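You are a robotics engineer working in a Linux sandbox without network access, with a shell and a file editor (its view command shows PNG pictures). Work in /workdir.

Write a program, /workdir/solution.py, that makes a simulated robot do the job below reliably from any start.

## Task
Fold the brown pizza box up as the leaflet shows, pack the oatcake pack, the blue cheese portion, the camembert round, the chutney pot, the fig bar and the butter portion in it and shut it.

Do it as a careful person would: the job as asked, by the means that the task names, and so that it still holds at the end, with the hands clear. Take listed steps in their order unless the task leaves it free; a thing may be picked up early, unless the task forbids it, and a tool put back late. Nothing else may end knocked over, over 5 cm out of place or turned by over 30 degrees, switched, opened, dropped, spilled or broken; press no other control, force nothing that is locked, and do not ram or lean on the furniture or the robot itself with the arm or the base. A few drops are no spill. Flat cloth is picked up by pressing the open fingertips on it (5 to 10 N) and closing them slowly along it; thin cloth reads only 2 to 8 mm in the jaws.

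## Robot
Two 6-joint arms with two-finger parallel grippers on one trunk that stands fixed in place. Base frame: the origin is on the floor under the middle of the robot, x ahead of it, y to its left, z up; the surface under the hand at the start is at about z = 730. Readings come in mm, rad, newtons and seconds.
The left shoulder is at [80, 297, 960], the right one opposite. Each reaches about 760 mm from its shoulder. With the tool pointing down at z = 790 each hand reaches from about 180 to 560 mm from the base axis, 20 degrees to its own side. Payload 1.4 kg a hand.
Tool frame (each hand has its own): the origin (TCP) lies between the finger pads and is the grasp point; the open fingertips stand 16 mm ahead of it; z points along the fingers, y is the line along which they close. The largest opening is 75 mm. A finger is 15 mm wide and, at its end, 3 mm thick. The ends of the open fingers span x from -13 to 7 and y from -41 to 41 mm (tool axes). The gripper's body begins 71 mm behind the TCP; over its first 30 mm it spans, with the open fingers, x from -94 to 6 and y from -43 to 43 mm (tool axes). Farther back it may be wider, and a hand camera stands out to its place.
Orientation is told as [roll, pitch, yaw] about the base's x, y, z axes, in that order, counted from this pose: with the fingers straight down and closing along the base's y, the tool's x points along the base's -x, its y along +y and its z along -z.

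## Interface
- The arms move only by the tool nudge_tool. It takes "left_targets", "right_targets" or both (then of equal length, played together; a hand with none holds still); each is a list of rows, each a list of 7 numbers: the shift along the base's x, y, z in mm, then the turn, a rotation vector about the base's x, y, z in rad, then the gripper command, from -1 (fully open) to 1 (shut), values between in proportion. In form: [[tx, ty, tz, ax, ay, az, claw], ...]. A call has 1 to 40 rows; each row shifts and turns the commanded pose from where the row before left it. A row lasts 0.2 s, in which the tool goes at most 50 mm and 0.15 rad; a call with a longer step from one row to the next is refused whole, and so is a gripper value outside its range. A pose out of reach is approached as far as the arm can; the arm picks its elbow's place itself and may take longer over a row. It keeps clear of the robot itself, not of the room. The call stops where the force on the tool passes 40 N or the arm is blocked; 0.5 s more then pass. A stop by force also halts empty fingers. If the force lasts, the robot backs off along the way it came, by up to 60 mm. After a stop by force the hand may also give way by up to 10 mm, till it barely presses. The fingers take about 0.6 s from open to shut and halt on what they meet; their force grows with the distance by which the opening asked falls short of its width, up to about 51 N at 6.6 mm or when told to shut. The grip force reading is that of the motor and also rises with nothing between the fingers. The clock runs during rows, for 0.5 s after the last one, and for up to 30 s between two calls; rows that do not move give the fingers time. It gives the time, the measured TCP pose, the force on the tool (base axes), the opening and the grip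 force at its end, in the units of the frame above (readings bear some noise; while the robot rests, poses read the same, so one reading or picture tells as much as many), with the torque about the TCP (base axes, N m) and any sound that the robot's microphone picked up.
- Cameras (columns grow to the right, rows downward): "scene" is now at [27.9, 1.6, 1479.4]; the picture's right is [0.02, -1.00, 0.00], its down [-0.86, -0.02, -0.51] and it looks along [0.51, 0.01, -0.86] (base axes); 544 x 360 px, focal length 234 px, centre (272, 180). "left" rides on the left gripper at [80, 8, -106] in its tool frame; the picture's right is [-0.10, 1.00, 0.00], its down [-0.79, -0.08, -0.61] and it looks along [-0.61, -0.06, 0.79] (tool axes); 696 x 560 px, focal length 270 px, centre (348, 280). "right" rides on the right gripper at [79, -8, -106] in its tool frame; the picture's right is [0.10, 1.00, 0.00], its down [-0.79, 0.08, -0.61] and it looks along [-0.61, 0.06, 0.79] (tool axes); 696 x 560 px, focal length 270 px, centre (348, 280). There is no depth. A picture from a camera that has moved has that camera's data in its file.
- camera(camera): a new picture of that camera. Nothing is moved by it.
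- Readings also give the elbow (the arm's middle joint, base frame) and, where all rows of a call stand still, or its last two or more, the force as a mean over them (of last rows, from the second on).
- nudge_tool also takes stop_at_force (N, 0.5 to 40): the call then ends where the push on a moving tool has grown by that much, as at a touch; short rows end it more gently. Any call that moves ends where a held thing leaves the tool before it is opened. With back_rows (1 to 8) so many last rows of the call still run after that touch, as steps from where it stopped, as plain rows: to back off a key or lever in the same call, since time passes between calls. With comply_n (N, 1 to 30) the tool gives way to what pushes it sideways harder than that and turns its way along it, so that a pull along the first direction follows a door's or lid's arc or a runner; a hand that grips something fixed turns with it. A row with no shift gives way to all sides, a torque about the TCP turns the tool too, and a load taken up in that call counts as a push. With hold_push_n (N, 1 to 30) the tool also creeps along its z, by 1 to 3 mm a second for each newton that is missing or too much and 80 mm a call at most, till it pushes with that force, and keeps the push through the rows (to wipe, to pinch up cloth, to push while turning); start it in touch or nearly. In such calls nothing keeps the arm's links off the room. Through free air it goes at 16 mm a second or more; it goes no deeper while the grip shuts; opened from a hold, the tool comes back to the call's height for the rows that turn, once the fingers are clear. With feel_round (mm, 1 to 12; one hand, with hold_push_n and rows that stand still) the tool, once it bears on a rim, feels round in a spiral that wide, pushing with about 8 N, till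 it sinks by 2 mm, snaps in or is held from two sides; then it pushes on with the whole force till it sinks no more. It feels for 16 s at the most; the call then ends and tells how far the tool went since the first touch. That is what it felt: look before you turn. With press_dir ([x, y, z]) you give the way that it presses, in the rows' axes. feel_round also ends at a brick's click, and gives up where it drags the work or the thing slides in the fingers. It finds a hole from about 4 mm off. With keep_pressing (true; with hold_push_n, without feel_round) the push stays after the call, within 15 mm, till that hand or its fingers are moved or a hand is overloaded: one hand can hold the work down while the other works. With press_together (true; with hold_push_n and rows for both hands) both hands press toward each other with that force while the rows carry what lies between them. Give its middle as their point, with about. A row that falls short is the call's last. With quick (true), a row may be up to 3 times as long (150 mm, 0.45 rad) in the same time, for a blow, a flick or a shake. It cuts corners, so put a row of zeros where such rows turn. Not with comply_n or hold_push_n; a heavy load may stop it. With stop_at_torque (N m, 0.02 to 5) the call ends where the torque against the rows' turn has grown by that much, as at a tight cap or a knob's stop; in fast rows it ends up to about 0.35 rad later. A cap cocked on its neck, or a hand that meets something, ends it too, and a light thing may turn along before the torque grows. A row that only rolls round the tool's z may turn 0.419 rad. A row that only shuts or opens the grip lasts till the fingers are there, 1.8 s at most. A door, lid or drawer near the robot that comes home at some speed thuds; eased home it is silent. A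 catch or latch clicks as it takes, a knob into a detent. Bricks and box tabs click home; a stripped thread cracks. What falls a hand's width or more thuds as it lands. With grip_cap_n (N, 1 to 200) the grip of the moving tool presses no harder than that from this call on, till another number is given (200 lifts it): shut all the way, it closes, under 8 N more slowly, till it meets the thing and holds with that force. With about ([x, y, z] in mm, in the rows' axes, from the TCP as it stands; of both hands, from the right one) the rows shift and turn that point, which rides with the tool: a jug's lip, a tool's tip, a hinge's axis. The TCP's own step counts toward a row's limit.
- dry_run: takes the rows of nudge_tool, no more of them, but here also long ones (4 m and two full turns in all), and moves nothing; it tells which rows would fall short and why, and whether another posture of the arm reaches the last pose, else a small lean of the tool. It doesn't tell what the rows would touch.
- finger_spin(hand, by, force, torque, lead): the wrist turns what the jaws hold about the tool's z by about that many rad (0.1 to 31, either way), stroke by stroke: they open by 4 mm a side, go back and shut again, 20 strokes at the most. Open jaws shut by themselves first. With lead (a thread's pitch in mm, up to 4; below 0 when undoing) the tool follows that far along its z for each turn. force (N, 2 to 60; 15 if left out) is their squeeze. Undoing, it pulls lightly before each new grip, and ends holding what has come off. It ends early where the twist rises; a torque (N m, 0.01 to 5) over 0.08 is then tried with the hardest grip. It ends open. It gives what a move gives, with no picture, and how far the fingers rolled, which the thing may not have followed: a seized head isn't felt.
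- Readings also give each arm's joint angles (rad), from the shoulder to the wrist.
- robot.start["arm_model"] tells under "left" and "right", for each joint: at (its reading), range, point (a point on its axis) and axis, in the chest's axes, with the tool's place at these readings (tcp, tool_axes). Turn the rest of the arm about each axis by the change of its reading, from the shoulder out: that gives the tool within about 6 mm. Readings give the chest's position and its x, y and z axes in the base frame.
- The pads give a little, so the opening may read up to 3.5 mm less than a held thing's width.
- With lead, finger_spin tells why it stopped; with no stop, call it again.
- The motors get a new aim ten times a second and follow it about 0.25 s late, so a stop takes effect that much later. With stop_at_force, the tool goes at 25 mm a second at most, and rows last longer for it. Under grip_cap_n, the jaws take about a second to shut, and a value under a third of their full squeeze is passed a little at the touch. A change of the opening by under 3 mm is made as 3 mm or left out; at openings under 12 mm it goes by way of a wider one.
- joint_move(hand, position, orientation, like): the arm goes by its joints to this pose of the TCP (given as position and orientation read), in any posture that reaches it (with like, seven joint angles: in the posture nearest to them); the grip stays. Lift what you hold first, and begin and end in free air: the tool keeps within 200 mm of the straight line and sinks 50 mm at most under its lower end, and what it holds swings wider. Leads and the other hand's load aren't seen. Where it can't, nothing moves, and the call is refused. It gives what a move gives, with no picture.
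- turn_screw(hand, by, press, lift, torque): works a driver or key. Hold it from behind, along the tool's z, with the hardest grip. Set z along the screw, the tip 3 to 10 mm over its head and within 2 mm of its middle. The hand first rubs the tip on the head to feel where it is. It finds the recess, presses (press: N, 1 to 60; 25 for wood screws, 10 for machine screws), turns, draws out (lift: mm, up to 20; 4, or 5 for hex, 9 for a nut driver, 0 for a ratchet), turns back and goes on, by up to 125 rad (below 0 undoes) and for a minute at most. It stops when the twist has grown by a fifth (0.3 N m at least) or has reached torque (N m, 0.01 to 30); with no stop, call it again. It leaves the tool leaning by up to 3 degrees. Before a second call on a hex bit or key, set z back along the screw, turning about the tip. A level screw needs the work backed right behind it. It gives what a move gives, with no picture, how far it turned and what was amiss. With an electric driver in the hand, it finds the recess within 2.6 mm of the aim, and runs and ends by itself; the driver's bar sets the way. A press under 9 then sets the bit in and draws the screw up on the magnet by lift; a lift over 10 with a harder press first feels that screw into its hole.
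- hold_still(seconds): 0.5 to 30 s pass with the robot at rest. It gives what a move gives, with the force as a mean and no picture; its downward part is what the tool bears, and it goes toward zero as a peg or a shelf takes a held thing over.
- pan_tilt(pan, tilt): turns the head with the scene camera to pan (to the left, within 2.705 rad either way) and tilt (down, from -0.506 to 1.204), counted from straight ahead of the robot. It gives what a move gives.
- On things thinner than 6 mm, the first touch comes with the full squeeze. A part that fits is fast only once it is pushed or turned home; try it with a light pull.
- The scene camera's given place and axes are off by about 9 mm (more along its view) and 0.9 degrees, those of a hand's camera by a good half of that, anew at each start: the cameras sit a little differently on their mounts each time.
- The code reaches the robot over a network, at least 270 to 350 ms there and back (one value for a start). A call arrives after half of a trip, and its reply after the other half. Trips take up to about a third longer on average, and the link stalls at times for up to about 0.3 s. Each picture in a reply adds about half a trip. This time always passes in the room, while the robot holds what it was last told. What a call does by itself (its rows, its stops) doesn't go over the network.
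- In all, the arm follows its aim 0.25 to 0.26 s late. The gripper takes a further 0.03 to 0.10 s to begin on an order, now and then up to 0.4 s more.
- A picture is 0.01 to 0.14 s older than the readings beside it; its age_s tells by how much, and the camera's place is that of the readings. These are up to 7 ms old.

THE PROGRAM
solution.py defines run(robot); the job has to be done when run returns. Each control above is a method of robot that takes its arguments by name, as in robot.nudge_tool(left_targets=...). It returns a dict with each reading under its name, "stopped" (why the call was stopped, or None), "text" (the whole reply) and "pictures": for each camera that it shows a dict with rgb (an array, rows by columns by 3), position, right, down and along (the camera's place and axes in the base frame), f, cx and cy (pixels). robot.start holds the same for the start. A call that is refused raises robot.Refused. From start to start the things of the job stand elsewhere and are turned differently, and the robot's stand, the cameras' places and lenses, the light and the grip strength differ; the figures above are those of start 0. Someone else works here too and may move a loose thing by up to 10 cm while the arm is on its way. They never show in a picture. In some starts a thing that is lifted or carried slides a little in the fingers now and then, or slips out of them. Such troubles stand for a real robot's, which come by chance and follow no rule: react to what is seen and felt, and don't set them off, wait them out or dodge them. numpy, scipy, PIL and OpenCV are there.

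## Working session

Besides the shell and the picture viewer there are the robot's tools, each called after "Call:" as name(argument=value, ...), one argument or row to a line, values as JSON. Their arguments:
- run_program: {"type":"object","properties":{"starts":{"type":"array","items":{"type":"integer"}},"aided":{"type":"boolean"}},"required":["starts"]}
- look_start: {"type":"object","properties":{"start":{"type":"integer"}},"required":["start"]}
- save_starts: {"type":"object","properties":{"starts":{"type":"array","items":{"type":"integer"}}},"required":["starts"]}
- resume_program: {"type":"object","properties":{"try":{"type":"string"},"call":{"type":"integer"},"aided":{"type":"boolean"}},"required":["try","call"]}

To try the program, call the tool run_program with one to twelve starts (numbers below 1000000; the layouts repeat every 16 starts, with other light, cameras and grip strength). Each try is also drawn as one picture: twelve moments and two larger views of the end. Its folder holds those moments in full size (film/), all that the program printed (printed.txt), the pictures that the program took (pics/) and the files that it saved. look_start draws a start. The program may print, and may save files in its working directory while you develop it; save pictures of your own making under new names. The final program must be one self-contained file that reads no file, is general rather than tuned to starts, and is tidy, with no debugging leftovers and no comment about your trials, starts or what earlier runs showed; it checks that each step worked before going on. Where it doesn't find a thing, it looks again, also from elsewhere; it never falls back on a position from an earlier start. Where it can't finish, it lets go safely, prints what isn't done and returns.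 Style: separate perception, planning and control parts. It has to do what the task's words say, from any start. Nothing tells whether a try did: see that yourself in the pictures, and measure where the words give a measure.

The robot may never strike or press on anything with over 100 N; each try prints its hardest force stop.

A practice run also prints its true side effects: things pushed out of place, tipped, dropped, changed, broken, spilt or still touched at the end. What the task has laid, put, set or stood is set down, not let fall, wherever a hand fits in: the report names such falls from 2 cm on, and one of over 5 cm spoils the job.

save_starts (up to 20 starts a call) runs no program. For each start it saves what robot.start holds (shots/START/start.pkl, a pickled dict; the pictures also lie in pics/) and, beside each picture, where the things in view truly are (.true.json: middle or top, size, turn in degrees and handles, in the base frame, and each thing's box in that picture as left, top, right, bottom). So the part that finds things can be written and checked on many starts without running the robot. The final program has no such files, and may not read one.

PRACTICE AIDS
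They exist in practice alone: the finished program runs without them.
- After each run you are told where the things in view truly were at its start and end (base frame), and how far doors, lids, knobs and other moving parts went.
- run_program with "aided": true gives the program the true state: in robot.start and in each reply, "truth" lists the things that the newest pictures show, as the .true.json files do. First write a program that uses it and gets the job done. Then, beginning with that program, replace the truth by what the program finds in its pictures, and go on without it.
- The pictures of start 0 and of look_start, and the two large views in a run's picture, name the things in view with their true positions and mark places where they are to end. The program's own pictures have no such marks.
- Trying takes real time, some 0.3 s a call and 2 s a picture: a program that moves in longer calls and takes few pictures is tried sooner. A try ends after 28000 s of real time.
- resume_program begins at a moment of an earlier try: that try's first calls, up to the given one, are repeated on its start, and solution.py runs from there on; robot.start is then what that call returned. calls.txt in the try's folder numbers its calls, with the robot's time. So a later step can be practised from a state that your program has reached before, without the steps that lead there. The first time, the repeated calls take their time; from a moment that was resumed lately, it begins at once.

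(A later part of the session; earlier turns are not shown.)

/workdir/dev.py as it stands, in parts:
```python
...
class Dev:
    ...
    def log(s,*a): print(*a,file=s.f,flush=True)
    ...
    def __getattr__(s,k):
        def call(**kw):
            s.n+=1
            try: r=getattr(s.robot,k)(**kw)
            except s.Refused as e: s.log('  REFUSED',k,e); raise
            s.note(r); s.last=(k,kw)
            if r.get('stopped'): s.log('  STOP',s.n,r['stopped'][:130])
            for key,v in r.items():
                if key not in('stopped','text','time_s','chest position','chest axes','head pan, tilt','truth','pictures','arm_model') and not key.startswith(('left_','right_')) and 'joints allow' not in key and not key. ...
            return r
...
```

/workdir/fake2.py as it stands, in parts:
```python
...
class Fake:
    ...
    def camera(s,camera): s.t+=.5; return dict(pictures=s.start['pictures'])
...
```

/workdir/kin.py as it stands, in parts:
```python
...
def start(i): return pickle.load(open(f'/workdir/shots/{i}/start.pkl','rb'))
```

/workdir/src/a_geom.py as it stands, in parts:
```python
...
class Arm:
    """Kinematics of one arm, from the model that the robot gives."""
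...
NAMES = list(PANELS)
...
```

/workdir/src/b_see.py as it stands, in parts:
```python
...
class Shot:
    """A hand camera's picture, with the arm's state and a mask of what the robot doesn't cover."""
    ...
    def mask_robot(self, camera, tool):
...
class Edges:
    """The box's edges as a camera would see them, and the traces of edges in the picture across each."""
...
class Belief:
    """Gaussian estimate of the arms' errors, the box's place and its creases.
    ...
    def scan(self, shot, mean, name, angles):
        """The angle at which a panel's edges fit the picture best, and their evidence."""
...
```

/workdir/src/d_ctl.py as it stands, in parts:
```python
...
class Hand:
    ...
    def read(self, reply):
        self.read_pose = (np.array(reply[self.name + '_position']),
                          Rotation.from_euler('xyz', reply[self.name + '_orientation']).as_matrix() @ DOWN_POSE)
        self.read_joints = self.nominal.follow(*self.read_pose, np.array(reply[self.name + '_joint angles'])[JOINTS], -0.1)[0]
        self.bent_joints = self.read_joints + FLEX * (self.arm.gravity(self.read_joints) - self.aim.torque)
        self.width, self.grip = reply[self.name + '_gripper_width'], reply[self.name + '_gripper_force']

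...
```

```bash
cd /workdir && sed -i "s/'truth','pictures','arm_model')/'truth','pictures','arm_model','taken')/" dev.py && cat > lg.sh <<'E'
#!/bin/bash
# lg.sh RUN_startK 'step words' [max lines] : log of a step
awk -v w="$2" '/^#/{on=index($0,w)>0} on&&!/taken/' /workdir/runs/$1/log.txt | sed 's/ r([-0-9 ]*)//g; s/-0\b/0/g; s/  */ /g' | cut -c1-${W:-150} | head -${3:-40}
E
chmod +x lg.sh; for s in 3 6 12 15; do echo "== $s"; ./lg.sh 052_start$s "roll the front" 26; done; ./lg.sh 052_start11 "roll the front" 50 | tail -26
```

```text
== 3
# roll the front wall n=125 t=370 cpu=11
 126 375s R(-31 -22 80) e(-1 -2 -2) f(0 0 0) w75 g0 | [413 -238 2]
 127 look25 r ok 0.76/50 (405 -240 2) err(-8 -2 0) inner-6 FFE+9 | [413 -238 2]
 > grip_near_side -45 22
 128 380s R(-96 -45 22) e(-2 0 -1) f(0 0 0) w2 g53 | NS=90 [410 -238 2]
 129 382s L(-6 227 69) e(-1 2 -3) f(1 -3 -3) w0 g38 R(-97 -47 21) e(-3 -2 -2) f(-1 0 -13) w2 g53 | [401 -160 1]
 130 look26 r ok 0.72/31 (396 -163 1) err(-5 -3 0) inner-5 NS-12 FFE+8 | [401 -160 1]
 131 look27 l ok 0.71/80 (397 -162 1) err(-4 -2 0) inner-4 NS-12 FFE+8 | [401 -160 1]
 > sweep
 132 388s L(-5 190 6) e(0 3 0) f(1 -3 -3) w0 g39 | [401 -160 1]
 > sweep
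 133 391s L(-6 152 65) e(-1 13 -15) f(0 -6 -2) w0 g38 | front=26 rim=17 inner=45 [401 -160 1]
 134 393s R(-93 -44 24) e(-2 0 -1) f(0 0 4) w2 g54 | NFE=84 [404 -160 0]
 135 395s L(-3 144 71) e(2 5 -9) f(0 -2 1) w0 g38 R(-92 -50 23) e(-2 -6 -2) f(-1 1 -16) w2 g53 | front=32 rim=15 inner=41 NFE=86 FFE=70 [407 -134 -2]
 136 look28 r ok 0.68/20 (401 -135 -1) err(-6 -1 1) NS-12 NFE-5 FFE+6 | [407 -134 -2]
 > sweep
 137 398s L(-6 102 85) e(-1 -1 -1) f(1 -3 -6) w0 g38 | front=65 NFE=88 FFE=83 [407 -134 -2]
 > sweep
 138 402s L(-3 66 47) e(2 -12 21) f(1 2 -15) w35 g5 | front=89 rim=12 inner=96 FFE=89 [407 -134 -2]
 > seat_tabs 6
 139 406s L(-4 88 40) e(1 -8 34) f(2 -3 -16) w19 g52 | rim=16 inner=119 [407 -134 -2]
 140 411s L(-1 87 19) e(4 -9 -5) f(0 1 -15) w24 g4 | rim=30 inner=125 [407 -134 -2]
 STOP 141 stopped in row 23 (left hand): the held thing left the tool; the commanded pose is now the measured one
 141 417s L(6 86 6) e(-14 -10 -18) f(2 2 -12) w25 g4 | rim=27 inner=128 [408 -133 -2]
 INTERRUPTED seat_tabs stopped in row 23 (left hand): the held thing left the tool; ['seat_tabs:1517', 'play:887']
 > free_hands
== 6
# roll the front wall n=107 t=334 cpu=10
 108 338s R(-29 -23 81) e(1 -3 -1) f(0 0 0) w74 g0 | [432 -264 7]
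 109 look23 r ok 0.78/50 (427 -264 6) err(-5 0 -1) FS-4 | [432 -264 7]
 > grip_near_side -45 22
 110 343s R(-95 -44 24) e(-1 1 1) f(0 0 -3) w2 g56 | NS=91 [430 -265 7]
 111 345s L(-9 224 71) e(-4 -1 -1) f(1 0 0) w0 g40 R(-95 -45 24) e(-1 0 1) f(-1 1 -18) w2 g56 | [441 -245 2]
 112 look24 r ok 0.63/14 (437 -242 2) err(-4 3 0) NS-10 FS-4 | [441 -245 2]
 113 look25 l ok 0.67/64 (439 -245 2) err(-2 0 0) NS-10 FS-4 | [441 -245 2]
 > sweep
 114 351s L(-6 195 5) e(-1 8 -1) f(0 -3 -3) w0 g40 | [441 -245 2]
 > sweep
 115 354s L(-6 152 66) e(-1 13 -14) f(0 -4 0) w0 g41 | front=26 rim=20 inner=44 [442 -246 1]
 116 356s R(-93 -45 24) e(0 0 2) f(1 0 -1) w2 g56 | front=29 NFE=84 [444 -246 1]
 117 359s L(-1 146 71) e(4 7 -9) f(-1 -2 1) w0 g41 R(-93 -48 23) e(0 -3 1) f(-1 1 -19) w2 g56 | inner=42 NFE=86 [445 -154 -2]
 118 look26 r ok 0.73/23 (442 -154 -2) err(-3 0 0) NS-10 NFE-5 FS-4 | rim=18 [445 -154 -2]
 > sweep
 119 361s L(-7 103 85) e(-2 0 -1) f(0 -2 -4) w0 g40 | front=66 NFE=89 FFE=86 [445 -154 -2]
 > sweep
 120 366s L(-7 76 26) e(-2 -2 0) f(0 4 -4) w34 g2 | front=90 rim=23 inner=118 FFE=90 [445 -153 -2]
 > seat_tabs 12
 121 370s L(-7 98 15) e(-2 2 9) f(0 -2 -3) w8 g56 | rim=57 inner=123 [445 -152 -2]
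 122 376s L(-7 99 4) e(-2 3 -20) f(-1 1 -9) w9 g5 | inner=120 [445 -152 -2]
 123 384s L(5 98 3) e(-14 2 -21) f(1 1 -11) w10 g4 | [446 -153 -2]
 124 391s L(-22 101 4) e(3 5 -20) f(-2 1 -8) w8 g39 | [442 -149 0]
 125 394s L(-24 95 72) e(1 -1 -4) f(0 1 2) w36 g0 | front=53 rim=32 inner=73 FFE=86 [442 -149 0]
 126 398s L(-163 521 199) e(-4 2 -1) f(1 -1 4) w36 g0 R(-94 -43 76) e(0 0 0) f(0 0 2) w40 g0 | NS=84 NFE=82 [442 -149 0]
== 12
# roll the front wall n=145 t=430 cpu=16
 146 435s R(-30 -22 79) e(0 -2 -3) f(0 0 2) w75 g0 | [431 -234 5]
 147 look31 r ok 0.66/36 (424 -235 5) err(-7 -1 0) inner+19 FS-6 | [431 -234 5]
 > grip_near_side -45 22
 148 440s R(-94 -45 23) e(0 0 0) f(0 1 -1) w2 g54 | NS=90 [431 -235 5]
 149 443s L(-6 224 69) e(-1 -1 -3) f(0 0 0) w0 g42 R(-94 -47 24) e(0 -2 1) f(-1 0 -16) w2 g54 | [448 -137 0]
 150 look32 r REJECT 0.48/0 (440 -138 1) err(-8 -1 1) inner+18 NS-13 FS-6 | [448 -137 0]
 > free_hands
 > withdraw right
 151 446s R(-142 -79 52) e(-46 -18 -25) f(4 0 21) w24 g0 | NS=80 [415 -143 2]
 152 448s R(-137 -77 83) e(5 2 6) f(0 0 -3) w24 g0 | [415 -143 2]
 > regain right
 153 449s | [415 -143 2]
 > search
 154 453s L(-144 509 201) e(-4 1 1) f(1 0 3) w0 g41 R(-61 -134 254) e(-1 -1 -1) f(0 0 1) w75 g0 | [415 -143 2]
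 155 look33 r ok 0.70/99 (411 -143 3) err(-4 0 1) inner+19 FS-6 | [415 -143 2]
 INTERRUPTED box not where expected ['front_wall:1459', 'confirm:1116']
 > free_hands
# roll the front wall n=155 t=453 cpu=20
 156 460s R(-30 -19 80) e(0 1 -2) f(0 0 0) w75 g0 | [415 -143 2]
 157 look34 r ok 0.64/31 (408 -142 3) err(-7 1 1) inner+19 FS-6 | [415 -143 2]
 > grip_near_side -45 22
 158 465s R(-96 -46 24) e(-2 -1 1) f(0 0 -1) w2 g54 | NS=91 [413 -141 2]
 159 468s L(-4 225 69) e(1 0 -3) f(0 0 1) w0 g41 R(-98 -46 24) e(-4 -1 1) f(-1 0 -15) w2 g54 | [442 -138 0]
 160 look35 r REJECT 0.49/-2 (436 -138 1) err(-6 0 1) inner+19 NS-14 FS-6 | [442 -138 0]
 > free_hands
== 15
# roll the front wall n=133 t=373 cpu=11
 134 378s R(-30 -21 80) e(0 -1 -2) f(0 0 -1) w75 g0 | [411 -241 1]
 135 look30 r ok 0.83/59 (407 -242 1) err(-4 -1 0) FFE+12 | [411 -241 1]
 > grip_near_side -45 22
 136 383s R(-94 -47 24) e(0 -2 1) f(0 1 -3) w2 g57 | NS=90 [410 -242 0]
 137 386s L(-5 228 66) e(0 3 -6) f(0 -1 0) w0 g44 R(-93 -46 24) e(1 -1 1) f(-1 0 -16) w2 g57 | [445 -127 1]
 138 look31 r ok 0.72/25 (439 -128 2) err(-6 -1 1) NS-10 FFE+12 | [445 -127 1]
 139 look32 l ok 0.71/68 (441 -127 1) err(-4 0 0) NS-10 FFE+12 | [445 -127 1]
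 > sweep
 140 391s L(-4 190 4) e(1 3 -2) f(0 -2 -2) w0 g43 | [445 -127 1]
 > sweep
 141 394s L(-8 152 60) e(-3 13 -20) f(-1 -3 1) w0 g44 | front=27 rim=17 inner=45 [445 -127 0]
 > sweep
 142 396s L(-9 102 83) e(-4 -1 -3) f(0 -1 -2) w0 g44 | front=73 rim=13 inner=38 NFE=89 FFE=86 [445 -127 0]
 > sweep
 143 401s L(-2 72 47) e(3 -6 21) f(0 3 -11) w34 g1 | front=89 rim=21 inner=98 FFE=89 [445 -127 0]
 > seat_tabs 6
 144 405s L(-4 93 40) e(1 -3 34) f(1 -3 -11) w15 g57 | rim=33 inner=120 [445 -127 0]
 STOP 145 stopped in row 18 (left hand): the held thing left the tool; the commanded pose is now the measured one
 145 410s L(0 91 11) e(5 -5 -13) f(-1 2 -10) w18 g4 | rim=42 inner=125 [445 -127 0]
 INTERRUPTED seat_tabs stopped in row 18 (left hand): the held thing left the tool; ['seat_tabs:1517', 'play:887']
 > free_hands
 > withdraw left
 146 413s L(-5 101 48) e(1 8 -29) f(-1 0 9) w41 g7 | front=84 rim=24 inner=106 back=2 [449 -106 2 t6]
 147 414s L(9 108 95) e(14 7 18) f(0 -3 -12) w43 g24 | front=81 rim=17 back=6 [469 -92 2 t17]
 > regain left
 > free_hands
 > withdraw left
 126 368s L(-11 96 71) e(-3 2 -6) f(0 0 4) w40 g0 | front=51 rim=15 inner=70 FFE=85 [407 -132 0]
 > regain left
 127 370s | [407 -132 0]
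 > withdraw right
 128 372s R(-94 -59 77) e(-1 -1 0) f(0 0 3) w24 g0 | NS=82 NFE=81 [407 -132 0]
 > regain right
 129 373s | [407 -132 0]
# roll the front wall n=129 t=373 cpu=11
 EXTRA 130 right hand out of reach, approached as far as the arm can row 3 (row 3: the arm would meet the other arm; short by 10.0 mm and 0.052 rad)
 130 375s R(-60 -37 79) e(-30 -17 -3) f(-3 -2 35) w75 g0 | [407 -132 0]
 131 look28 r ok 0.80/73 (403 -131 0) err(-4 1 0) NS-4 | [407 -132 0]
 > grip_near_side -45 22
 > regain right
 REFUSED joint_move it found no way there; nothing moved
 133 380s R(-127 -64 20) e(-33 -19 -3) f(-3 18 -65) w0 g39 | [408 -132 0]
 INTERRUPTED grip_near_side missed the side wall ['grip_near_side:1199']
 > free_hands
 > withdraw right
 134 383s R(-121 -82 76) e(4 0 -1) f(0 0 1) w22 g0 | [409 -133 0]
 > regain right
 135 384s | [409 -133 0]
# roll the front wall n=135 t=384 cpu=11
 EXTRA 136 right hand out of reach, approached as far as the arm can row 4 (row 4: the arm would meet the other arm; short by 13.0 mm and 0.07 rad)
 136 385s R(-63 -38 80) e(-33 -18 -2) f(-1 -3 26) w75 g0 | [409 -133 0]
```

```bash
cd /workdir && grep -n "def " prim_050.py | head -30; awk '/^def front_sweep|^def sweep|^def front\(|^def latch|^def seat/{on=1} /^def /&&!/front|sweep|latch|seat/{on=0} on' prim_050.py | cut -c1-220 | head -60
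```

```text
2:def ang(C,n,k=0): return k if C.fake else min(((len(m),t['now']) for m,t in C.T.items() if 'now' in t and all(w in m.split() for w in n.split())),default=(0,0))[1]
3:def rot(ax,deg): return Rot.from_rotvec(np.array(ax,float)/np.linalg.norm(ax)*d(deg)).as_matrix()
5:    def __init__(s,c,e,L,sgn,lean=0): s.c,s.e,s.L,s.sgn,s.lean=c,np.array(e,float),L,sgn,lean
6:    def R(s,ph): return toolR(s.e*np.sin(d(ph))-UP*np.cos(d(ph)),-s.sgn*s.e)@rot([0,1,0],-s.lean)
7:    def wv(s,a,th,ph):
10:def snd(C,H,rows,**kw): return C.send(**{H.name:rows},**kw)
11:def can(H,p,R,g=0,w=0): return H.arm.solve(p-R@tipoff(g,w),R)[1]<.1
12:def pin(C,H,p,az,ph,g=1,N=14,w=50):
18:def unpin(C,H,up=70):
20:def brace(H,f):
22:def settle(C,H,tol=2.5):
27:def land(C,H,K,a,ph,N,load,w=75,up=20):
31:def leave(C,H,K,p,ph,w,name):
37:def lift(C,H,K,name,a=18,N=20,S=14,top=20):
42:def topmost(H,K,top):
45:def stick(C,H,K,th0,name,top=52,a=8,S=11):
53:def clamp(C,H,K,th0,name,top=50,hold=10,ph=-14):
73:def fold3(C,K,n,name,**kw):
80:def side(C,sx,n): fold3(C,lambda:Crease(C.W(94*sx,0,3),sx*C.B[:,0],49,sx),n,'nf'[sx>0],top=58)
81:def ear(C,H,sx,sy,lean,name,top=150,r=42,u=22):
83:    def pose(th):
95:def ears(C):
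102:def frontR(C,ph,lean):
104:def track(C,H,p,R,w,name,side=0,add=(0,0,0),cap=9,speed=60,**kw):
108:def front_prep(C):
116:def front_pin(C):
120:def front_sweep(C,x0=-5,n0=0):
135:def letgo(C,H,w=40,up=60):
137:def hold_front(C,N=10):
141:def U(t): return np.array([0,-np.cos(d(t)),np.sin(d(t))])
def front_sweep(C,x0=-5,n0=0):
    H,L=C.Rt,C.L; X,Y=C.B[:,0],C.B[:,1]; P=lambda y,z:C.W(x0,y,z); lean=6
    while not all(can(L,P(y,z),frontR(C,ph,lean-3),-1,42) for y,z,ph in((75,30,0),(72,55,-8))): lean+=2
    R=lambda ph,l=lean:frontR(C,ph,l)
    if not n0: C.send(left=L.to(P(217,45),R(-40,8),0,side=-1,speed=150)+L.still(2)+L.to(P(211,6),R(-40,8),side=-1,speed=60)+L.to(P(187,6),R(-40,8),side=-1,speed=50))
    for n,(y,z,ph,l,w,fy,fz) in enumerate(((174,50,-40,10,0,-3,0),(139,80,-36,14,0,-2,-.5),(103,86,-26,18,0,-1.6,-2),(77,76,-16,lean,56,-.7,-4),(64,58,-8,lean,56,0,-6),(67,37,-2,lean,54,1,-6),(78,26,0,lean,34,3,-4))):
        if n<n0: continue
        C.send(left=L.to(P(y,z),R(ph,l),w,f=fy*Y+fz*UP,side=-1,speed=60))
        if n>3: C.pic(); C.say(f's{n}','left')
    C.send(left=L.to(P(76,7),R(0),40,f=2*Y-4*UP,side=-1,speed=40)+L.to(P(96,6),R(0),8,f=-1*Y-3*UP,sq=75,speed=40)+L.still(6),grip_cap_n=200); C.pic(); C.say('shut','left')
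    for k in range(3):
        C.send(left=L.to(P(96,10),R(0),30)+L.still(1)+L.to(P(96,36),R(0),speed=60)+L.to(P(96,36),R(0),9,sq=75)+L.still(8),grip_cap_n=5)
        r=C.send(left=L.to(P(96,24),R(0),9,f=-14*UP,sq=75,speed=40)+L.still(4),grip_cap_n=5); C.pic(); C.say('push','left')
        if 'click' in r.get('heard','') or C.fake: break
    C.send(left=L.to(P(96,14),R(0),sq=75)+L.to(P(96,20),R(0),36)+L.still(2)+L.to(P(96,90),R(0)),grip_cap_n=200)
```

```bash
cd /workdir && ls runs | tr '\n' ' '; for r in 041_start3 044_start3 046_start3; do echo "== $r"; cut -c1-250 runs/$r/printed.txt | tail -16; done
```

```text
002_start0 003_start3 004_start3 005_start3 006_start3 007_start3 008_start3 009_start3 010_start3 011_start3 012_start3 013_start3 014_start3 015_start3 016_start4 017_start4 018_start4 019_start4 020_start4 021_start3 022_start3 023_start3 024_start3 025_start3 026_start3 027_start3 028_start3 029_start3 030_start3 031_start3 032_start3 033_start3 034_start3 035_start3 036_start3 037_start3 038_start3 039_start3 040_start3 041_start3 042_start3 043_start3 044_start3 045_start3 046_start3 047_start3 048_start3 049_start3 050_start3 051_start17 051_start18 051_start22 051_start25 051_start26 051_start27 051_start28 051_start31 052_start1 052_start11 052_start12 052_start15 052_start3 052_start6 == 041_start3
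80 earfF top tip(75 65 25) e(0 6 0) r(1 -0 -1) f(-0 -8 -9) w3 g18 | fside=87 fBear=84 fFear=147 Fwall=-2 innerwall=1 nFear=84 [393 -185 -2 t0]
82 earfF up tip(55 99 71) e(1 -0 -0) r(0 -0 -1) f(-1 -1 20) w28 g0 | fside=87 fFear=83 Fwall=-2 nside=77 nFear=84 [393 -185 -2 t0]
89 F lift rolled tip(-25 145 3) e(-0 7 -0) r(-0 -1 0) f(0 -59 -143) w49 g14 | fside=87 fFear=83 walltop=19 nside=77 innerwall=22 nFear=84 [394 -193 -1 t0]
92 F lift up tip(-22 145 69) e(3 8 1) r(2 -1 0) f(-6 -15 14) w75 g0 | fside=87 fFear=83 walltop=5 nside=77 innerwall=6 nFear=84 [394 -207 -1 t0]
94 F stick closed tip(-24 146 1) e(1 -1 -2) r(1 -1 -0) f(-1 -25 -160) w59 g15 | fside=87 fFear=83 walltop=5 nside=77 innerwall=6 nFear=84 [394 -205 -2 t0]
96 F stick roll 46 tip(-23 151 5) e(2 4 2) r(0 -1 -0) f(-7 3 -99) w43 g9 | fside=87 fFear=77 walltop=20 nside=77 innerwall=39 nFear=84 [394 -212 -1 t0]
99 F stick up tip(-21 155 68) e(4 7 0) r(2 -1 0) f(-6 -13 9) w68 g0 | fside=87 fFear=70 Fwall=-1 walltop=5 nside=77 innerwall=15 nFear=84 [394 -217 -1 t0]
102 pinned tip(-95 -48 22) e(-1 -3 -1) r(-0 0 -0) f(-12 4 -152) w2 g53 | fside=87 fBear=83 nside=90 nBear=84 nFear=84 [390 -217 -1 t0]
107 s2 tip(-8 103 85) e(-3 -0 -1) r(-0 0 -1) f(4 -17 -30) w0 g41 | fFear=84 Fwall=66 walltop=19 nside=90 innerwall=32 nBear=84 nFear=88 [390 -217 -1 t0]
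109 s3 tip(-7 74 78) e(-2 -3 2) r(-1 0 -1) f(3 -7 -59) w56 g0 | fFear=91 Fwall=90 walltop=18 nside=90 innerwall=30 nBear=84 nFear=90 [390 -217 -1 t0]
111 s4 tip(-8 65 52) e(-3 1 -6) r(0 1 -1) f(0 5 -80) w56 g1 | fFear=96 Fwall=90 walltop=51 nside=90 innerwall=47 nBear=84 nFear=90 [390 -217 -1 t0]
113 s5 tip(-12 73 13) e(-7 6 -24) r(1 2 0) f(-8 30 -48) w53 g2 | fFear=90 Fwall=90 walltop=97 nside=90 innerwall=60 nBear=84 nFear=90 [390 -217 -1 t0]
115 s6 tip(-13 74 5) e(-8 0 -21) r(1 1 -0) f(-4 41 -65) w40 g2 | fFear=90 Fwall=89 walltop=97 nside=91 innerwall=63 nBear=84 nFear=90 [390 -216 -1 t0]
117 shut tip(-14 96 5) e(-9 -0 -19) r(1 1 -0) f(1 -3 -69) w8 g53 | fFear=90 Fwall=90 walltop=70 nside=91 innerwall=110 nBear=84 nFear=90 [389 -214 -1 t0]
119 open tip(-5 99 21) e(-0 3 -3) r(1 0 -0) f(2 -0 15) w40 g0 | fFear=90 Fwall=90 walltop=70 nside=91 innerwall=109 nBear=84 nFear=90 [389 -214 -1 t0]
121 up tip(1 93 95) e(6 -3 5) r(-1 -1 0) f(-4 4 -19) w40 g0 | fFear=90 Fwall=90 walltop=70 nside=91 innerwall=108 nBear=84 nFear=90 [389 -214 -1 t0]
== 044_start3
111 s4 tip(-9 65 56) e(-4 1 -2) r(-0 1 -1) f(3 -1 -71) w56 g1 | innerwall=43 walltop=47 nBear=84 nside=90 Fwall=90 nFear=90 fFear=96 [390 -217 -1 t0]
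113 s5 tip(-11 72 30) e(-6 5 -7) r(1 2 -0) f(4 8 -62) w53 g1 | walltop=96 Fwall=88 fside=90 [390 -217 -1 t0]
115 s6 tip(-9 76 29) e(-4 -2 3) r(-1 1 -0) f(8 36 -51) w35 g2 | innerwall=44 [390 -217 -1 t0]
117 shut tip(-9 91 29) e(-4 -5 3) r(-1 1 -0) f(8 -12 -23) w16 g53 | innerwall=72 walltop=89 Fwall=90 [390 -217 -1 t0]
119 push 16 14 tip(-9 89 27) e(-4 -7 5) r(-1 1 -0) f(8 -11 -176) w16 g18 |  [390 -217 -1 t0]
121 push 10 20 tip(-10 90 26) e(-5 -6 4) r(-1 1 -0) f(3 -6 -217) w16 g12 | innerwall=70 walltop=91 [390 -217 -1 t0]
123 open tip(-4 91 30) e(1 -5 6) r(-2 -0 0) f(0 11 10) w40 g0 | innerwall=56 walltop=79 Fwall=86 fFear=89 [390 -217 -1 t0]
126 press tip(-7 94 50) e(-2 1 -2) r(1 0 -0) f(3 -2 -166) w0 g40 | innerwall=53 walltop=69 Fwall=47 nFear=88 fFear=88 [390 -217 -1 t0]
128 off tip(-2 94 92) e(3 -2 2) r(-1 -1 0) f(-8 11 14) w0 g41 | innerwall=42 walltop=53 Fwall=50 fFear=85 [390 -217 -1 t0]
130 let go tip(-84 -45 84) e(7 -0 1) r(0 -2 0) f(-12 -2 32) w40 g0 | nside=78 nFear=84 [392 -217 -2 t0]
139 dragged tip(7 39 60) e(2 -3 -3) r(-0 -0 -0) f(-2 -1 27) w75 g0 | Fwall=40 fFear=83 fside=87 fBear=83 [412 -135 -2 t0]
140 check tip(7 39 60) e(2 -3 -3) r(-0 -0 -0) f(-2 -1 27) w75 g0 |  [412 -135 -2 t0]
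== 046_start3
124 14 [90.1, 70.2, 109.9] 270.2 w 8.8 g 16.6 [ 0. -0. -7.]
126 10 [90.1, 70.4, 109.7] 270.2 w 9.2 g 11.5 [ 0. -0. -7.]
128 7 [89.9, 71.4, 108.7] 270.0 w 9.2 g 6.1 [ 0. -0. -7.]
130 5 [89.9, 72.2, 107.9] 270.0 w 9.2 g 5.4 [ 0. -0. -7.]
132 3 [89.9, 72.9, 107.3] 270.1 w 9.2 g 6.8 [ 0. -0. -6.]
134 2 [89.8, 73.6, 106.6] 270.0 w 9.5 g 5.3 [ 0. -0. -6.]
136 open [89.7, 73.7, 105.1] 268.5 w 36.0 g 0.1 [-0.  0.  1.]
138 up [89.7, 74.2, 104.7] 268.6 w 36.0 g 0.0 [-1.  2. -1.]
140 gripped 5 [89.7, 75.5, 104.4] 269.6 w 9.5 g 8.4 [ 0. -0. -1.]
SOUND 141 heard: click, click
EXTRA 141 heard click, click
142 push 5 [89.5, 85.3, 95.2] 270.0 w 9.5 g 3.3 [ -0.   1. -11.]
144 push 7 [89.5, 85.3, 95.2] 270.0 w 9.5 g 3.7 [ -0.   1. -10.]
146 push 9 [89.5, 85.3, 95.2] 270.0 w 9.2 g 9.3 [-1.  2. -9.]
148 open [89.4, 84.1, 95.0] 268.5 w 36.0 g 0.1 [ 0. -0.  2.]
150 up [89.4, 84.1, 95.0] 268.5 w 36.0 g 0.0 [-1.  2.  3.]
```

```bash
cd /workdir && cat > sm.sh <<'E'
#!/bin/bash
# sm.sh RUN_startK : condensed story
awk '/^#/{s=$0; sub(/ n=.*/,"",s); if(s!=p){printf "\n%s @%s:",s,$(NF-2); p=s}} /^ =/{printf " =%s/%s",$(NF-4),$(NF-2)} /^ >/{if($2!~/free_hands|regain|withdraw|sweep/)printf " %s",$2} /STOP/{printf " [STOP%s %s]",$2,substr($0,index($0,"):")+3,22)} /REJECT/{printf " [REJ%s %s]",$1,$5} /INTERRUPTED/&&!/stopped/{printf " [INT %s]",substr($0,15,70)} /EXTRA/&&!/taken/{printf " [%s]",substr($0,9,60)} /Error/{print}' /workdir/runs/$1/log.txt | sed 's/)//g' | cut -c1-${W:-600}
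E
chmod +x sm.sh; for s in 1 12 6 15 3; do echo "== $s"; ./sm.sh 052_start$s | grep -v "roll the front"; done
```

```text
== 1

# find the things @n=0: search
# fold the near side up @n=7: =0/0 lift =10/10 roll_up =33/32 bend_over =84/87
# fold the far side up @n=35: =-0/0 lift =4/3 lift =4/4 carry grip_near_side =4/4 lift =5/4 lift =5/4 carry grip_near_side =5/4 lift =7/5 lift =7/5 carry grip_near_side =6/5 lift [STOP96 the arm was blocked (h] =10/10 roll_up =32/14 carry grip_near_side =32/14 bend_over =86/88
# turn the ears in @n=119: pin turn_ear turn_ear pin turn_ear turn_ear [140 the left forearm leant on something, up to 9 N ] [141 the left forearm leant on something, up to 7 N ] [STOP142 the arm was blocked; t] [REJ148 0.41/-33] search [REJ152 0.40/-24] search [INT box not recognised ['ears:1420', 'inspect:1109']] [REJ156 0.51/-6] search [REJ160 0.44/-23] search [INT box not recognised ['ears:1420', 'inspect:1109']] [REJ164 0.44/-19] search [REJ168 0.42/-24] search [INT box not recognised ['ears:1420', 'inspect:1109']] [REJ172 0.51/-7] search [REJ176 0.43/-24] search [INT box not recognised [
# END @FFE=-10:
== 12

# find the things @n=0: search
# fold the near side up @n=7: =0/0 drag =0/0 lift =12/13 roll_up =21/20 roll_up =32/31 bend_over =78/81
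# fold the far side up @n=44: =0/0 lift =14/8 roll_up =-0/29 lift [STOP65 the arm was blocked (h] =14/30 carry grip_near_side =18/30 roll_up =42/48 bend_over =81/85
# turn the ears in @n=88: pin turn_ear turn_ear pin [REJ103 0.55/8] search [INT box not where expected ['ears:1433', 'confirm:1116']] pin turn_ear turn_ear
# lift the front strip @n=127: =0/0 lift =7/6 roll_up =40/21
# END @FFE=81:
== 6

# find the things @n=0: search
# fold the near side up @n=7: =0/0 drag =0/0 lift =13/12 roll_up =34/27 bend_over =82/83
# fold the far side up @n=37: =0/0 lift =11/8 roll_up =32/29 bend_over =85/88
# turn the ears in @n=61: pin turn_ear turn_ear pin turn_ear turn_ear [83 the left forearm leant on something, up to 11 N ]
# lift the front strip @n=89: =0/0 lift =4/4 roll_up =14/17
# END @FFE=84:
== 15

# find the things @n=0: search
# fold the near side up @n=17: =0/0 drag =0/0 lift =1/0 lift =15/14 roll_up =22/20 roll_up =35/31 bend_over =80/83
# fold the far side up @n=62: =-0/0 lift [STOP68 the arm was blocked (h] =11/11 roll_up =35/29 bend_over =84/88
# turn the ears in @n=87: pin turn_ear turn_ear pin turn_ear turn_ear
# lift the front strip @n=115: =0/0 lift =6/7 roll_up =22/21
# END @FFE=89:
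== 3

# find the things @n=0: search
# fold the near side up @n=7: =-0/0 lift =12/13 roll_up =23/23 roll_up =42/34 bend_over =79/82
# fold the far side up @n=41: =0/0 lift [STOP47 the arm was blocked (h] =10/9 roll_up =14/12 carry grip_near_side =14/12 roll_up =35/37 bend_over =83/87
# turn the ears in @n=78: pin turn_ear turn_ear pin turn_ear turn_ear
# lift the front strip @n=106: =0/0 lift =6/8 roll_up =15/21
# END @FFE=78:
```

```bash
cd /workdir && ls runs/052_start12/pics | head -5; cat > rp.py <<'E'
"""replay logged shots: from rp import *; S=shots('052_start12'); B,sh,d=load(run,k)"""
import pickle,glob,numpy as np,cv2,os
exec(''.join(open(f).read() for f in sorted(glob.glob('/workdir/src/*.py'))))
from functools import lru_cache
START=pickle.load(open('/workdir/shots/3/start.pkl','rb')); ARMS={h:Arm(START,h) for h in('left','right')}
@lru_cache(None)
def shots(run): return pickle.load(open(f'/workdir/runs/{run}/shots.pkl','rb'))
def picfile(run,k):
    d=shots(run)[k]; fs=sorted(glob.glob(f'/workdir/runs/{run}/pics/*.png')); fs=[f for f in fs if not os.path.basename(f).startswith('000')]
    return fs[k]
def load(run,k):
    d=shots(run)[k]; pic=dict(d['pic'],rgb=cv2.imread(picfile(run,k))[...,::-1].copy())
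    sh=Shot(pic,d['name'],ARMS[d['name']],d['read'],d['joints'],d['width'],d['other_spheres']); sh.mount,sh.mount_axes=d['mount'],d['mount_axes']
    B=Belief(ARMS); B.mean,B.cov=d['mean'].copy(),d['cov'].astype(float); B.cov=(B.cov+B.cov.T)/2+1e-9*np.eye(len(B.cov)); sh.mask_robot(*B.camera(sh)[:2]); return B,sh,d
def overlay(B,sh,mean,im=None,col=(255,0,0),ignore=()):
    im=sh.rgb.copy() if im is None else im; e=Edges(B.camera(sh,mean)[0],mean[B.PLACE],mean[B.ANGLES],ignore)
    for u,v in e.pixels:
        if abs(u)<2000 and abs(v)<2000: cv2.circle(im,(int(round(u)),int(round(v))),1,col,-1)
    return im
def sheet(ims,name,cols=2,scale=1,flip=True):
    ims=[cv2.resize(i[::-1,::-1] if flip else i,None,fx=scale,fy=scale,interpolation=cv2.INTER_AREA) for i in ims]; ims+=[0*ims[0]]*(-len(ims)%cols)
    cv2.imwrite(name,np.vstack([np.hstack(ims[i:i+cols]) for i in range(0,len(ims),cols)])[...,::-1])
E
grep -B1 -E "^ = (far side|inner)" runs/052_start12/log.txt | cut -c1-100 | grep -v "^--"; ls runs/052_start12/pics/*.png | wc -l; python3 -c "
from rp import *
print(len(shots('052_start12')))"
```

```text
000_left.json
000_left.png
000_right.json
000_right.png
000_scene.json
  46 look10 r ok 0.83/56 (398 -222 -1) err(-7 -3 -0)  |  [405 -219 -1]
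 = far side 0 (true 0) over 0
  53 look11 r ok 0.70/33 (392 -220 -1) err(-6 -1 0)  |  [398 -219 -1]
 = far side 14 (true 8) over 0
  61 look12 r ok 0.71/33 (387 -220 -0) err(-7 -1 1)  |  [394 -219 -1]
 = far side -0 (true 29) over 0
  69 look13 r ok 0.70/31 (376 -222 1) err(-8 -1 0)  |  [384 -221 1]
 = far side 14 (true 30) over 0
  73 look14 r ok 0.71/25 (400 -224 -1) err(-6 -3 1) FS-12 |  [406 -221 -2]
 = far side 18 (true 30) over 0
  81 look15 r ok 0.77/48 (398 -221 -1) err(-7 -1 0)  |  [405 -220 -1]
 = far side 42 (true 48) over 0
  88 look16 r ok 0.79/48 (408 -220 -1) err(-6 -1 0)  |  [414 -219 -1]
 = far side 81 (true 85) over 57
  129 look28 r ok 0.73/59 (403 -207 -0) err(-9 1 1) FS-4 |  [412 -208 -1]
 = inner 0 (true 0) over 0
  136 look29 r ok 0.67/48 (406 -227 1) err(-8 1 1) FS-4 |  [414 -228 0]
 = inner 7 (true 6) over 0
  145 look30 r ok 0.70/63 (424 -233 6) err(-7 1 1) FS-6 |  [431 -234 5]
 = inner 40 (true 21) over 0
46
43
```

```bash
cd /workdir && python3 - <<'E'
from rp import *
ims=[]
for k,name in((12,'far side'),(30,'inner')):
    B,sh,d=load('052_start12',k); m=d['after'].copy(); m[B.ANGLES]=[d['A'][n] for n in NAMES]
    print([(int(a),round(B.scan(sh,m,name,np.array([a]))[1])) for a in np.arange(0,50,3.)])
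    ims+=[overlay(B,sh,m)]
sheet(ims,'/tmp/a.png')
E
```

```text
[(0, 2), (3, 0), (6, 0), (9, -1), (12, 0), (15, -12), (18, -11), (21, -8), (24, -7), (27, -5), (30, -3), (33, -3), (36, -3), (39, -4), (42, -5), (45, -7), (48, -9)]
[(0, -1), (3, -1), (6, 1), (9, -1), (12, -2), (15, -5), (18, 1), (21, 5), (24, 7), (27, 8), (30, 8), (33, 8), (36, 8), (39, 9), (42, 9), (45, 8), (48, 3)]
```

View /tmp/a.png

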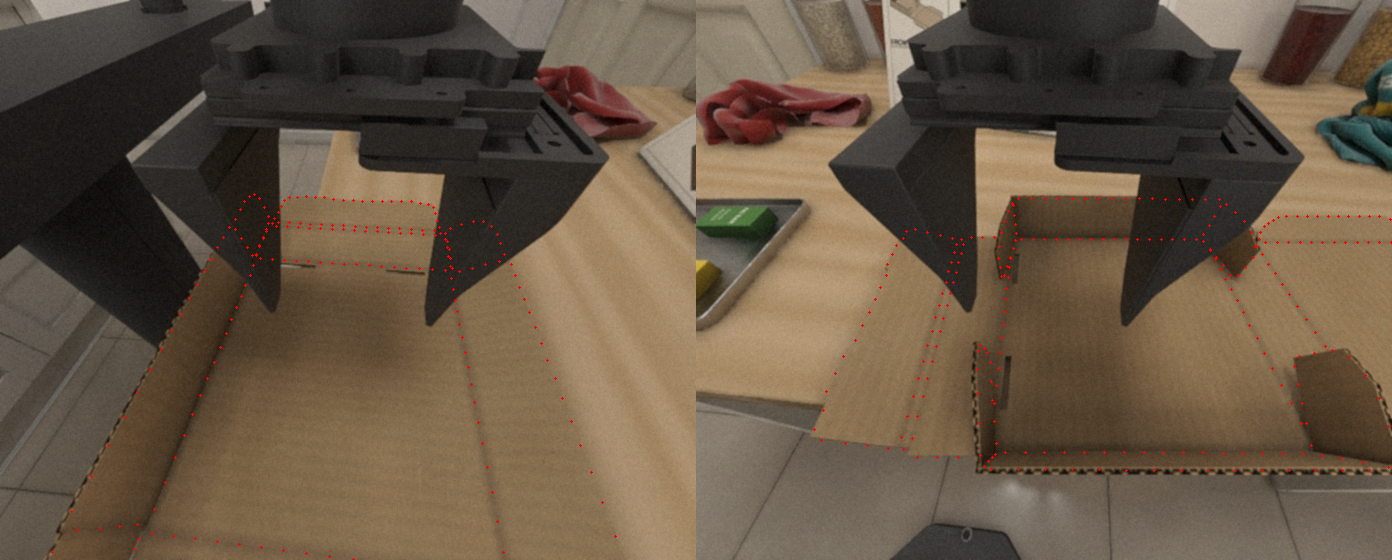

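```bash
cd /workdir && for s in 1 12 15 3 6; do echo "== $s"; awk '/^#/{on=0} /^ > lift far/{on=1;n++} on&&n<=3&&!/taken|^ >|INTERR/' runs/052_start$s/log.txt | sed 's/-0\b/0/g; s/  */ /g' | cut -c1-110 | grep -vE "R\([-0-9]+ [-0-9]+ (2[0-9]|[5-9][0-9])\)" | head -12; done; echo NEAR; for s in 1 12 15 3 6; do awk '/^#/{on=0} /^ > lift near/{on=1;n++} on&&n<=3&&!/taken|^ >|INTERR/' runs/052_start$s/log.txt | sed 's/-0\b/0/g; s/  */ /g' | cut -c1-110 | grep -vE "R\([-0-9]+ [-0-9]+ (2[0-9]|[5-9][0-9])\)" | head -12; done
```

```text
== 1
 39 103s R(80 2 2) e(4 2 -1) r(1 -1 0) f(-3 0 -21) w75 g0 | [395 -287 0]
 40 105s R(83 3 1) e(7 3 -2) r(1 -2 0) f(-5 0 -17) w61 g16 | [395 -287 0]
 41 109s R(78 5 0) e(2 5 -3) r(1 2 0) f(-3 0 -16) w39 g0 | FS=3 [389 -287 0]
 46 121s R(80 3 2) e(4 3 -1) r(0 -1 0) f(-3 -1 -22) w75 g0 | [388 -287 0]
 47 123s R(85 5 1) e(9 5 -2) r(1 -2 0) f(-5 0 -19) w61 g15 | [389 -287 0]
 48 126s R(82 5 0) e(6 5 -3) r(2 1 1) f(-5 0 -14) w38 g0 | [385 -287 1]
 58 150s R(80 2 3) e(4 2 0) r(0 -1 0) f(-3 -1 -22) w75 g0 | [397 -290 -1]
 59 151s R(86 4 1) e(10 4 -2) r(1 -2 0) f(-5 0 -20) w61 g9 | [398 -289 -1]
 60 155s R(82 5 1) e(6 5 -2) r(1 1 1) f(-4 0 -15) w36 g0 | [392 -290 -1]
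== 12
 48 133s R(78 2 1) e(2 2 -2) r(1 -1 0) f(-3 0 -21) w74 g0 | [405 -219 -1]
 49 135s R(84 4 0) e(8 4 -3) r(1 -1 0) f(-5 0 -19) w60 g9 | [406 -219 -1]
 50 139s R(80 3 2) e(4 3 -1) r(1 0 1) f(-5 0 -15) w48 g0 | FS=8 [400 -219 -1]
 63 171s R(77 2 1) e(1 2 -2) r(0 0 0) f(-2 0 -21) w74 g0 | [394 -219 -1]
 64 173s R(83 3 1) e(7 3 -2) r(1 -1 0) f(-5 0 -19) w62 g6 | [396 -219 -1]
 STOP 65 stopped in row 14 (right hand): the arm was blocked (hand on something outside); the commanded pose i
 65 178s R(94 4 7) e(18 4 4) r(2 -1 0) f(-6 0 -13) w38 g10 | FS=60 [387 -220 0]
 67 182s | [384 -221 1]
== 15
 66 160s R(79 3 5) e(3 3 2) r(0 -1 0) f(-3 -1 -23) w74 g0 | [401 -221 0]
 67 161s R(83 3 4) e(7 3 1) r(0 -1 0) f(-5 0 -21) w60 g5 | [401 -221 0]
 STOP 68 stopped in row 14 (right hand): the arm was blocked (hand on something outside); the commanded pose i
 68 165s R(97 5 9) e(21 5 6) r(1 -2 0) f(-4 0 -16) w36 g0 | FS=11 [399 -221 0]
 70 169s | [397 -222 0]
== 3
 45 120s R(79 2 3) e(3 2 0) r(0 -1 0) f(-3 0 -22) w74 g0 | [398 -216 -3]
 46 122s R(84 3 2) e(8 3 -1) r(0 -1 0) f(-5 0 -20) w59 g10 | [400 -216 -3]
 STOP 47 stopped in row 14 (right hand): the arm was blocked (hand on something outside); the commanded pose i
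 47 126s R(90 4 7) e(14 4 4) r(1 -1 0) f(-4 0 -16) w34 g0 | FS=9 [396 -216 -3]
 49 130s | [392 -217 -2]
== 6
 41 117s R(79 3 3) e(3 3 0) r(0 -1 0) f(-3 -1 -22) w74 g0 | [400 -246 0]
 42 119s R(84 5 2) e(8 5 -1) r(1 -1 0) f(-5 0 -20) w60 g5 | [401 -246 0]
 43 123s R(85 5 4) e(9 5 1) r(1 0 1) f(-4 0 -16) w36 g0 | FS=8 [398 -247 0]
NEAR
 13 29s R(-83 0 -1) e(-7 0 -4) r(0 2 0) f(2 0 -18) w75 g0 | [403 -279 -26]
 14 30s R(-85 -2 -1) e(-9 -2 -4) r(-1 1 0) f(6 -1 -22) w60 g5 | [401 -278 -26]
 15 34s R(-89 -2 1) e(-13 -2 -2) r(0 1 0) f(4 0 -16) w49 g0 | NS=11 [403 -279 -26]
 15 43s R(-83 0 0) e(-7 0 -3) r(0 1 0) f(3 0 -21) w74 g0 | [449 -193 12]
 16 44s R(-83 -1 0) e(-7 -1 -3) r(0 1 -1) f(5 -1 -21) w60 g11 | [449 -193 12]
 17 48s R(-83 -1 1) e(-7 -1 -2) r(0 1 0) f(3 0 -19) w58 g10 | NS=34 [449 -193 12]
 25 54s R(-78 1 3) e(-2 1 0) r(0 -1 0) f(2 0 -21) w75 g0 | [440 -112 -20]
 26 55s R(-78 1 3) e(-2 1 0) r(-1 -2 0) f(6 -1 -23) w63 g16 | [440 -112 -20]
 27 59s R(-79 0 4) e(-3 0 1) r(0 -1 0) f(2 0 -19) w40 g0 | [440 -112 -20]
 33 72s R(-78 -1 3) e(-2 -1 0) r(0 -1 0) f(2 0 -21) w75 g0 | [440 -112 -20]
 34 73s R(-79 0 3) e(-3 0 0) r(-1 -1 0) f(6 0 -23) w62 g16 | [440 -112 -20]
 35 77s R(-79 -2 4) e(-3 -2 1) r(-1 0 0) f(3 0 -20) w60 g9 | NS=34 [440 -112 -20]
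 11 27s R(-80 -1 3) e(-4 -1 0) r(0 1 0) f(3 0 -20) w74 g0 | [419 -136 1]
 12 29s R(-85 -1 1) e(-9 -1 -2) r(-1 1 0) f(6 -1 -22) w59 g2 | [418 -136 2]
 13 33s R(-86 -2 2) e(-10 -2 -1) r(0 2 0) f(3 0 -19) w54 g10 | NS=33 [418 -136 2]
 15 42s R(-77 1 4) e(-1 1 1) r(0 0 0) f(3 -1 -22) w75 g0 | [453 -268 -9]
 16 44s R(-77 -2 4) e(-1 -2 1) r(-1 -1 0) f(6 -1 -23) w63 g8 | [453 -269 -9]
 17 48s R(-83 -2 4) e(-7 -2 1) r(0 1 0) f(2 0 -20) w48 g0 | NS=12 [456 -269 -9]
```

```bash
cd /workdir && ./lg.sh 052_start1 "turn the ears" 48 | tail -22; grep -h "STOP 142" runs/052_start1/log.txt; ls runs/052_start1/film | head -20
```

```text
 > turn_ear far side far front ear
 EXTRA 140 the left forearm leant on something, up to 9 N 
 140 402s R(94 153 44) e(-2 16 21) f(1 0 -12) w0 g46 | [400 -282 1]
 EXTRA 141 the left forearm leant on something, up to 7 N 
 141 404s R(94 141 72) e(-2 4 -4) f(-1 -1 2) w45 g0 | [400 -282 1]
# turn the ears in n=141 t=404 cpu=11
 STOP 142 stopped in row 17 (right hand): the arm was blocked; the commanded pose is now the measured one
 142 408s L(-59 275 143) e(-59 -55 13) f(11 21 3) w0 g41 R(48 126 134) e(48 186 42) f(1 -39 -38) w75 g0 | front=-10 rim=-4 inner=-4 FFE=-10 [359 -175 
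 INTERRUPTED shoot stopped in row 17 (right hand): the arm was blocked; the com ['shoot:941', 'play:887']
 > free_hands
 > withdraw left
 143 411s L(-53 308 164) e(3 7 -12) f(-1 -1 2) w22 g0 | front=-7 back=21 [363 -133 2 t30]
 > regain left
 144 412s | [363 -132 2 t30]
 > withdraw right
 145 414s R(44 113 165) e(-6 -2 -11) f(1 -1 5) w75 g0 | back=16 FS=83 [361 -138 0 t31]
 > regain right
 146 416s | [361 -138 0 t31]
# turn the ears in n=146 t=416 cpu=11
 147 420s R(-1 -58 90) e(-1 2 -2) f(0 -1 -1) w75 g0 | rim=1 inner=1 back=7 [358 -174 14 t6]
 148 look27 r REJECT 0.41/-33 (371 -222 13) err(13 -48 -1) front+7 back-7 | [358 -174 14 t6]
 > search
  STOP 142 stopped in row 17 (right hand): the arm was blocked; the commanded pose is now the measured one
00_0s.png
01_26s.png
02_53s.png
03_74s.png
04_109s.png
05_137s.png
06_176s.png
07_221s.png
08_277s.png
09_332s.png
10_424s.png
11_517s.png
```

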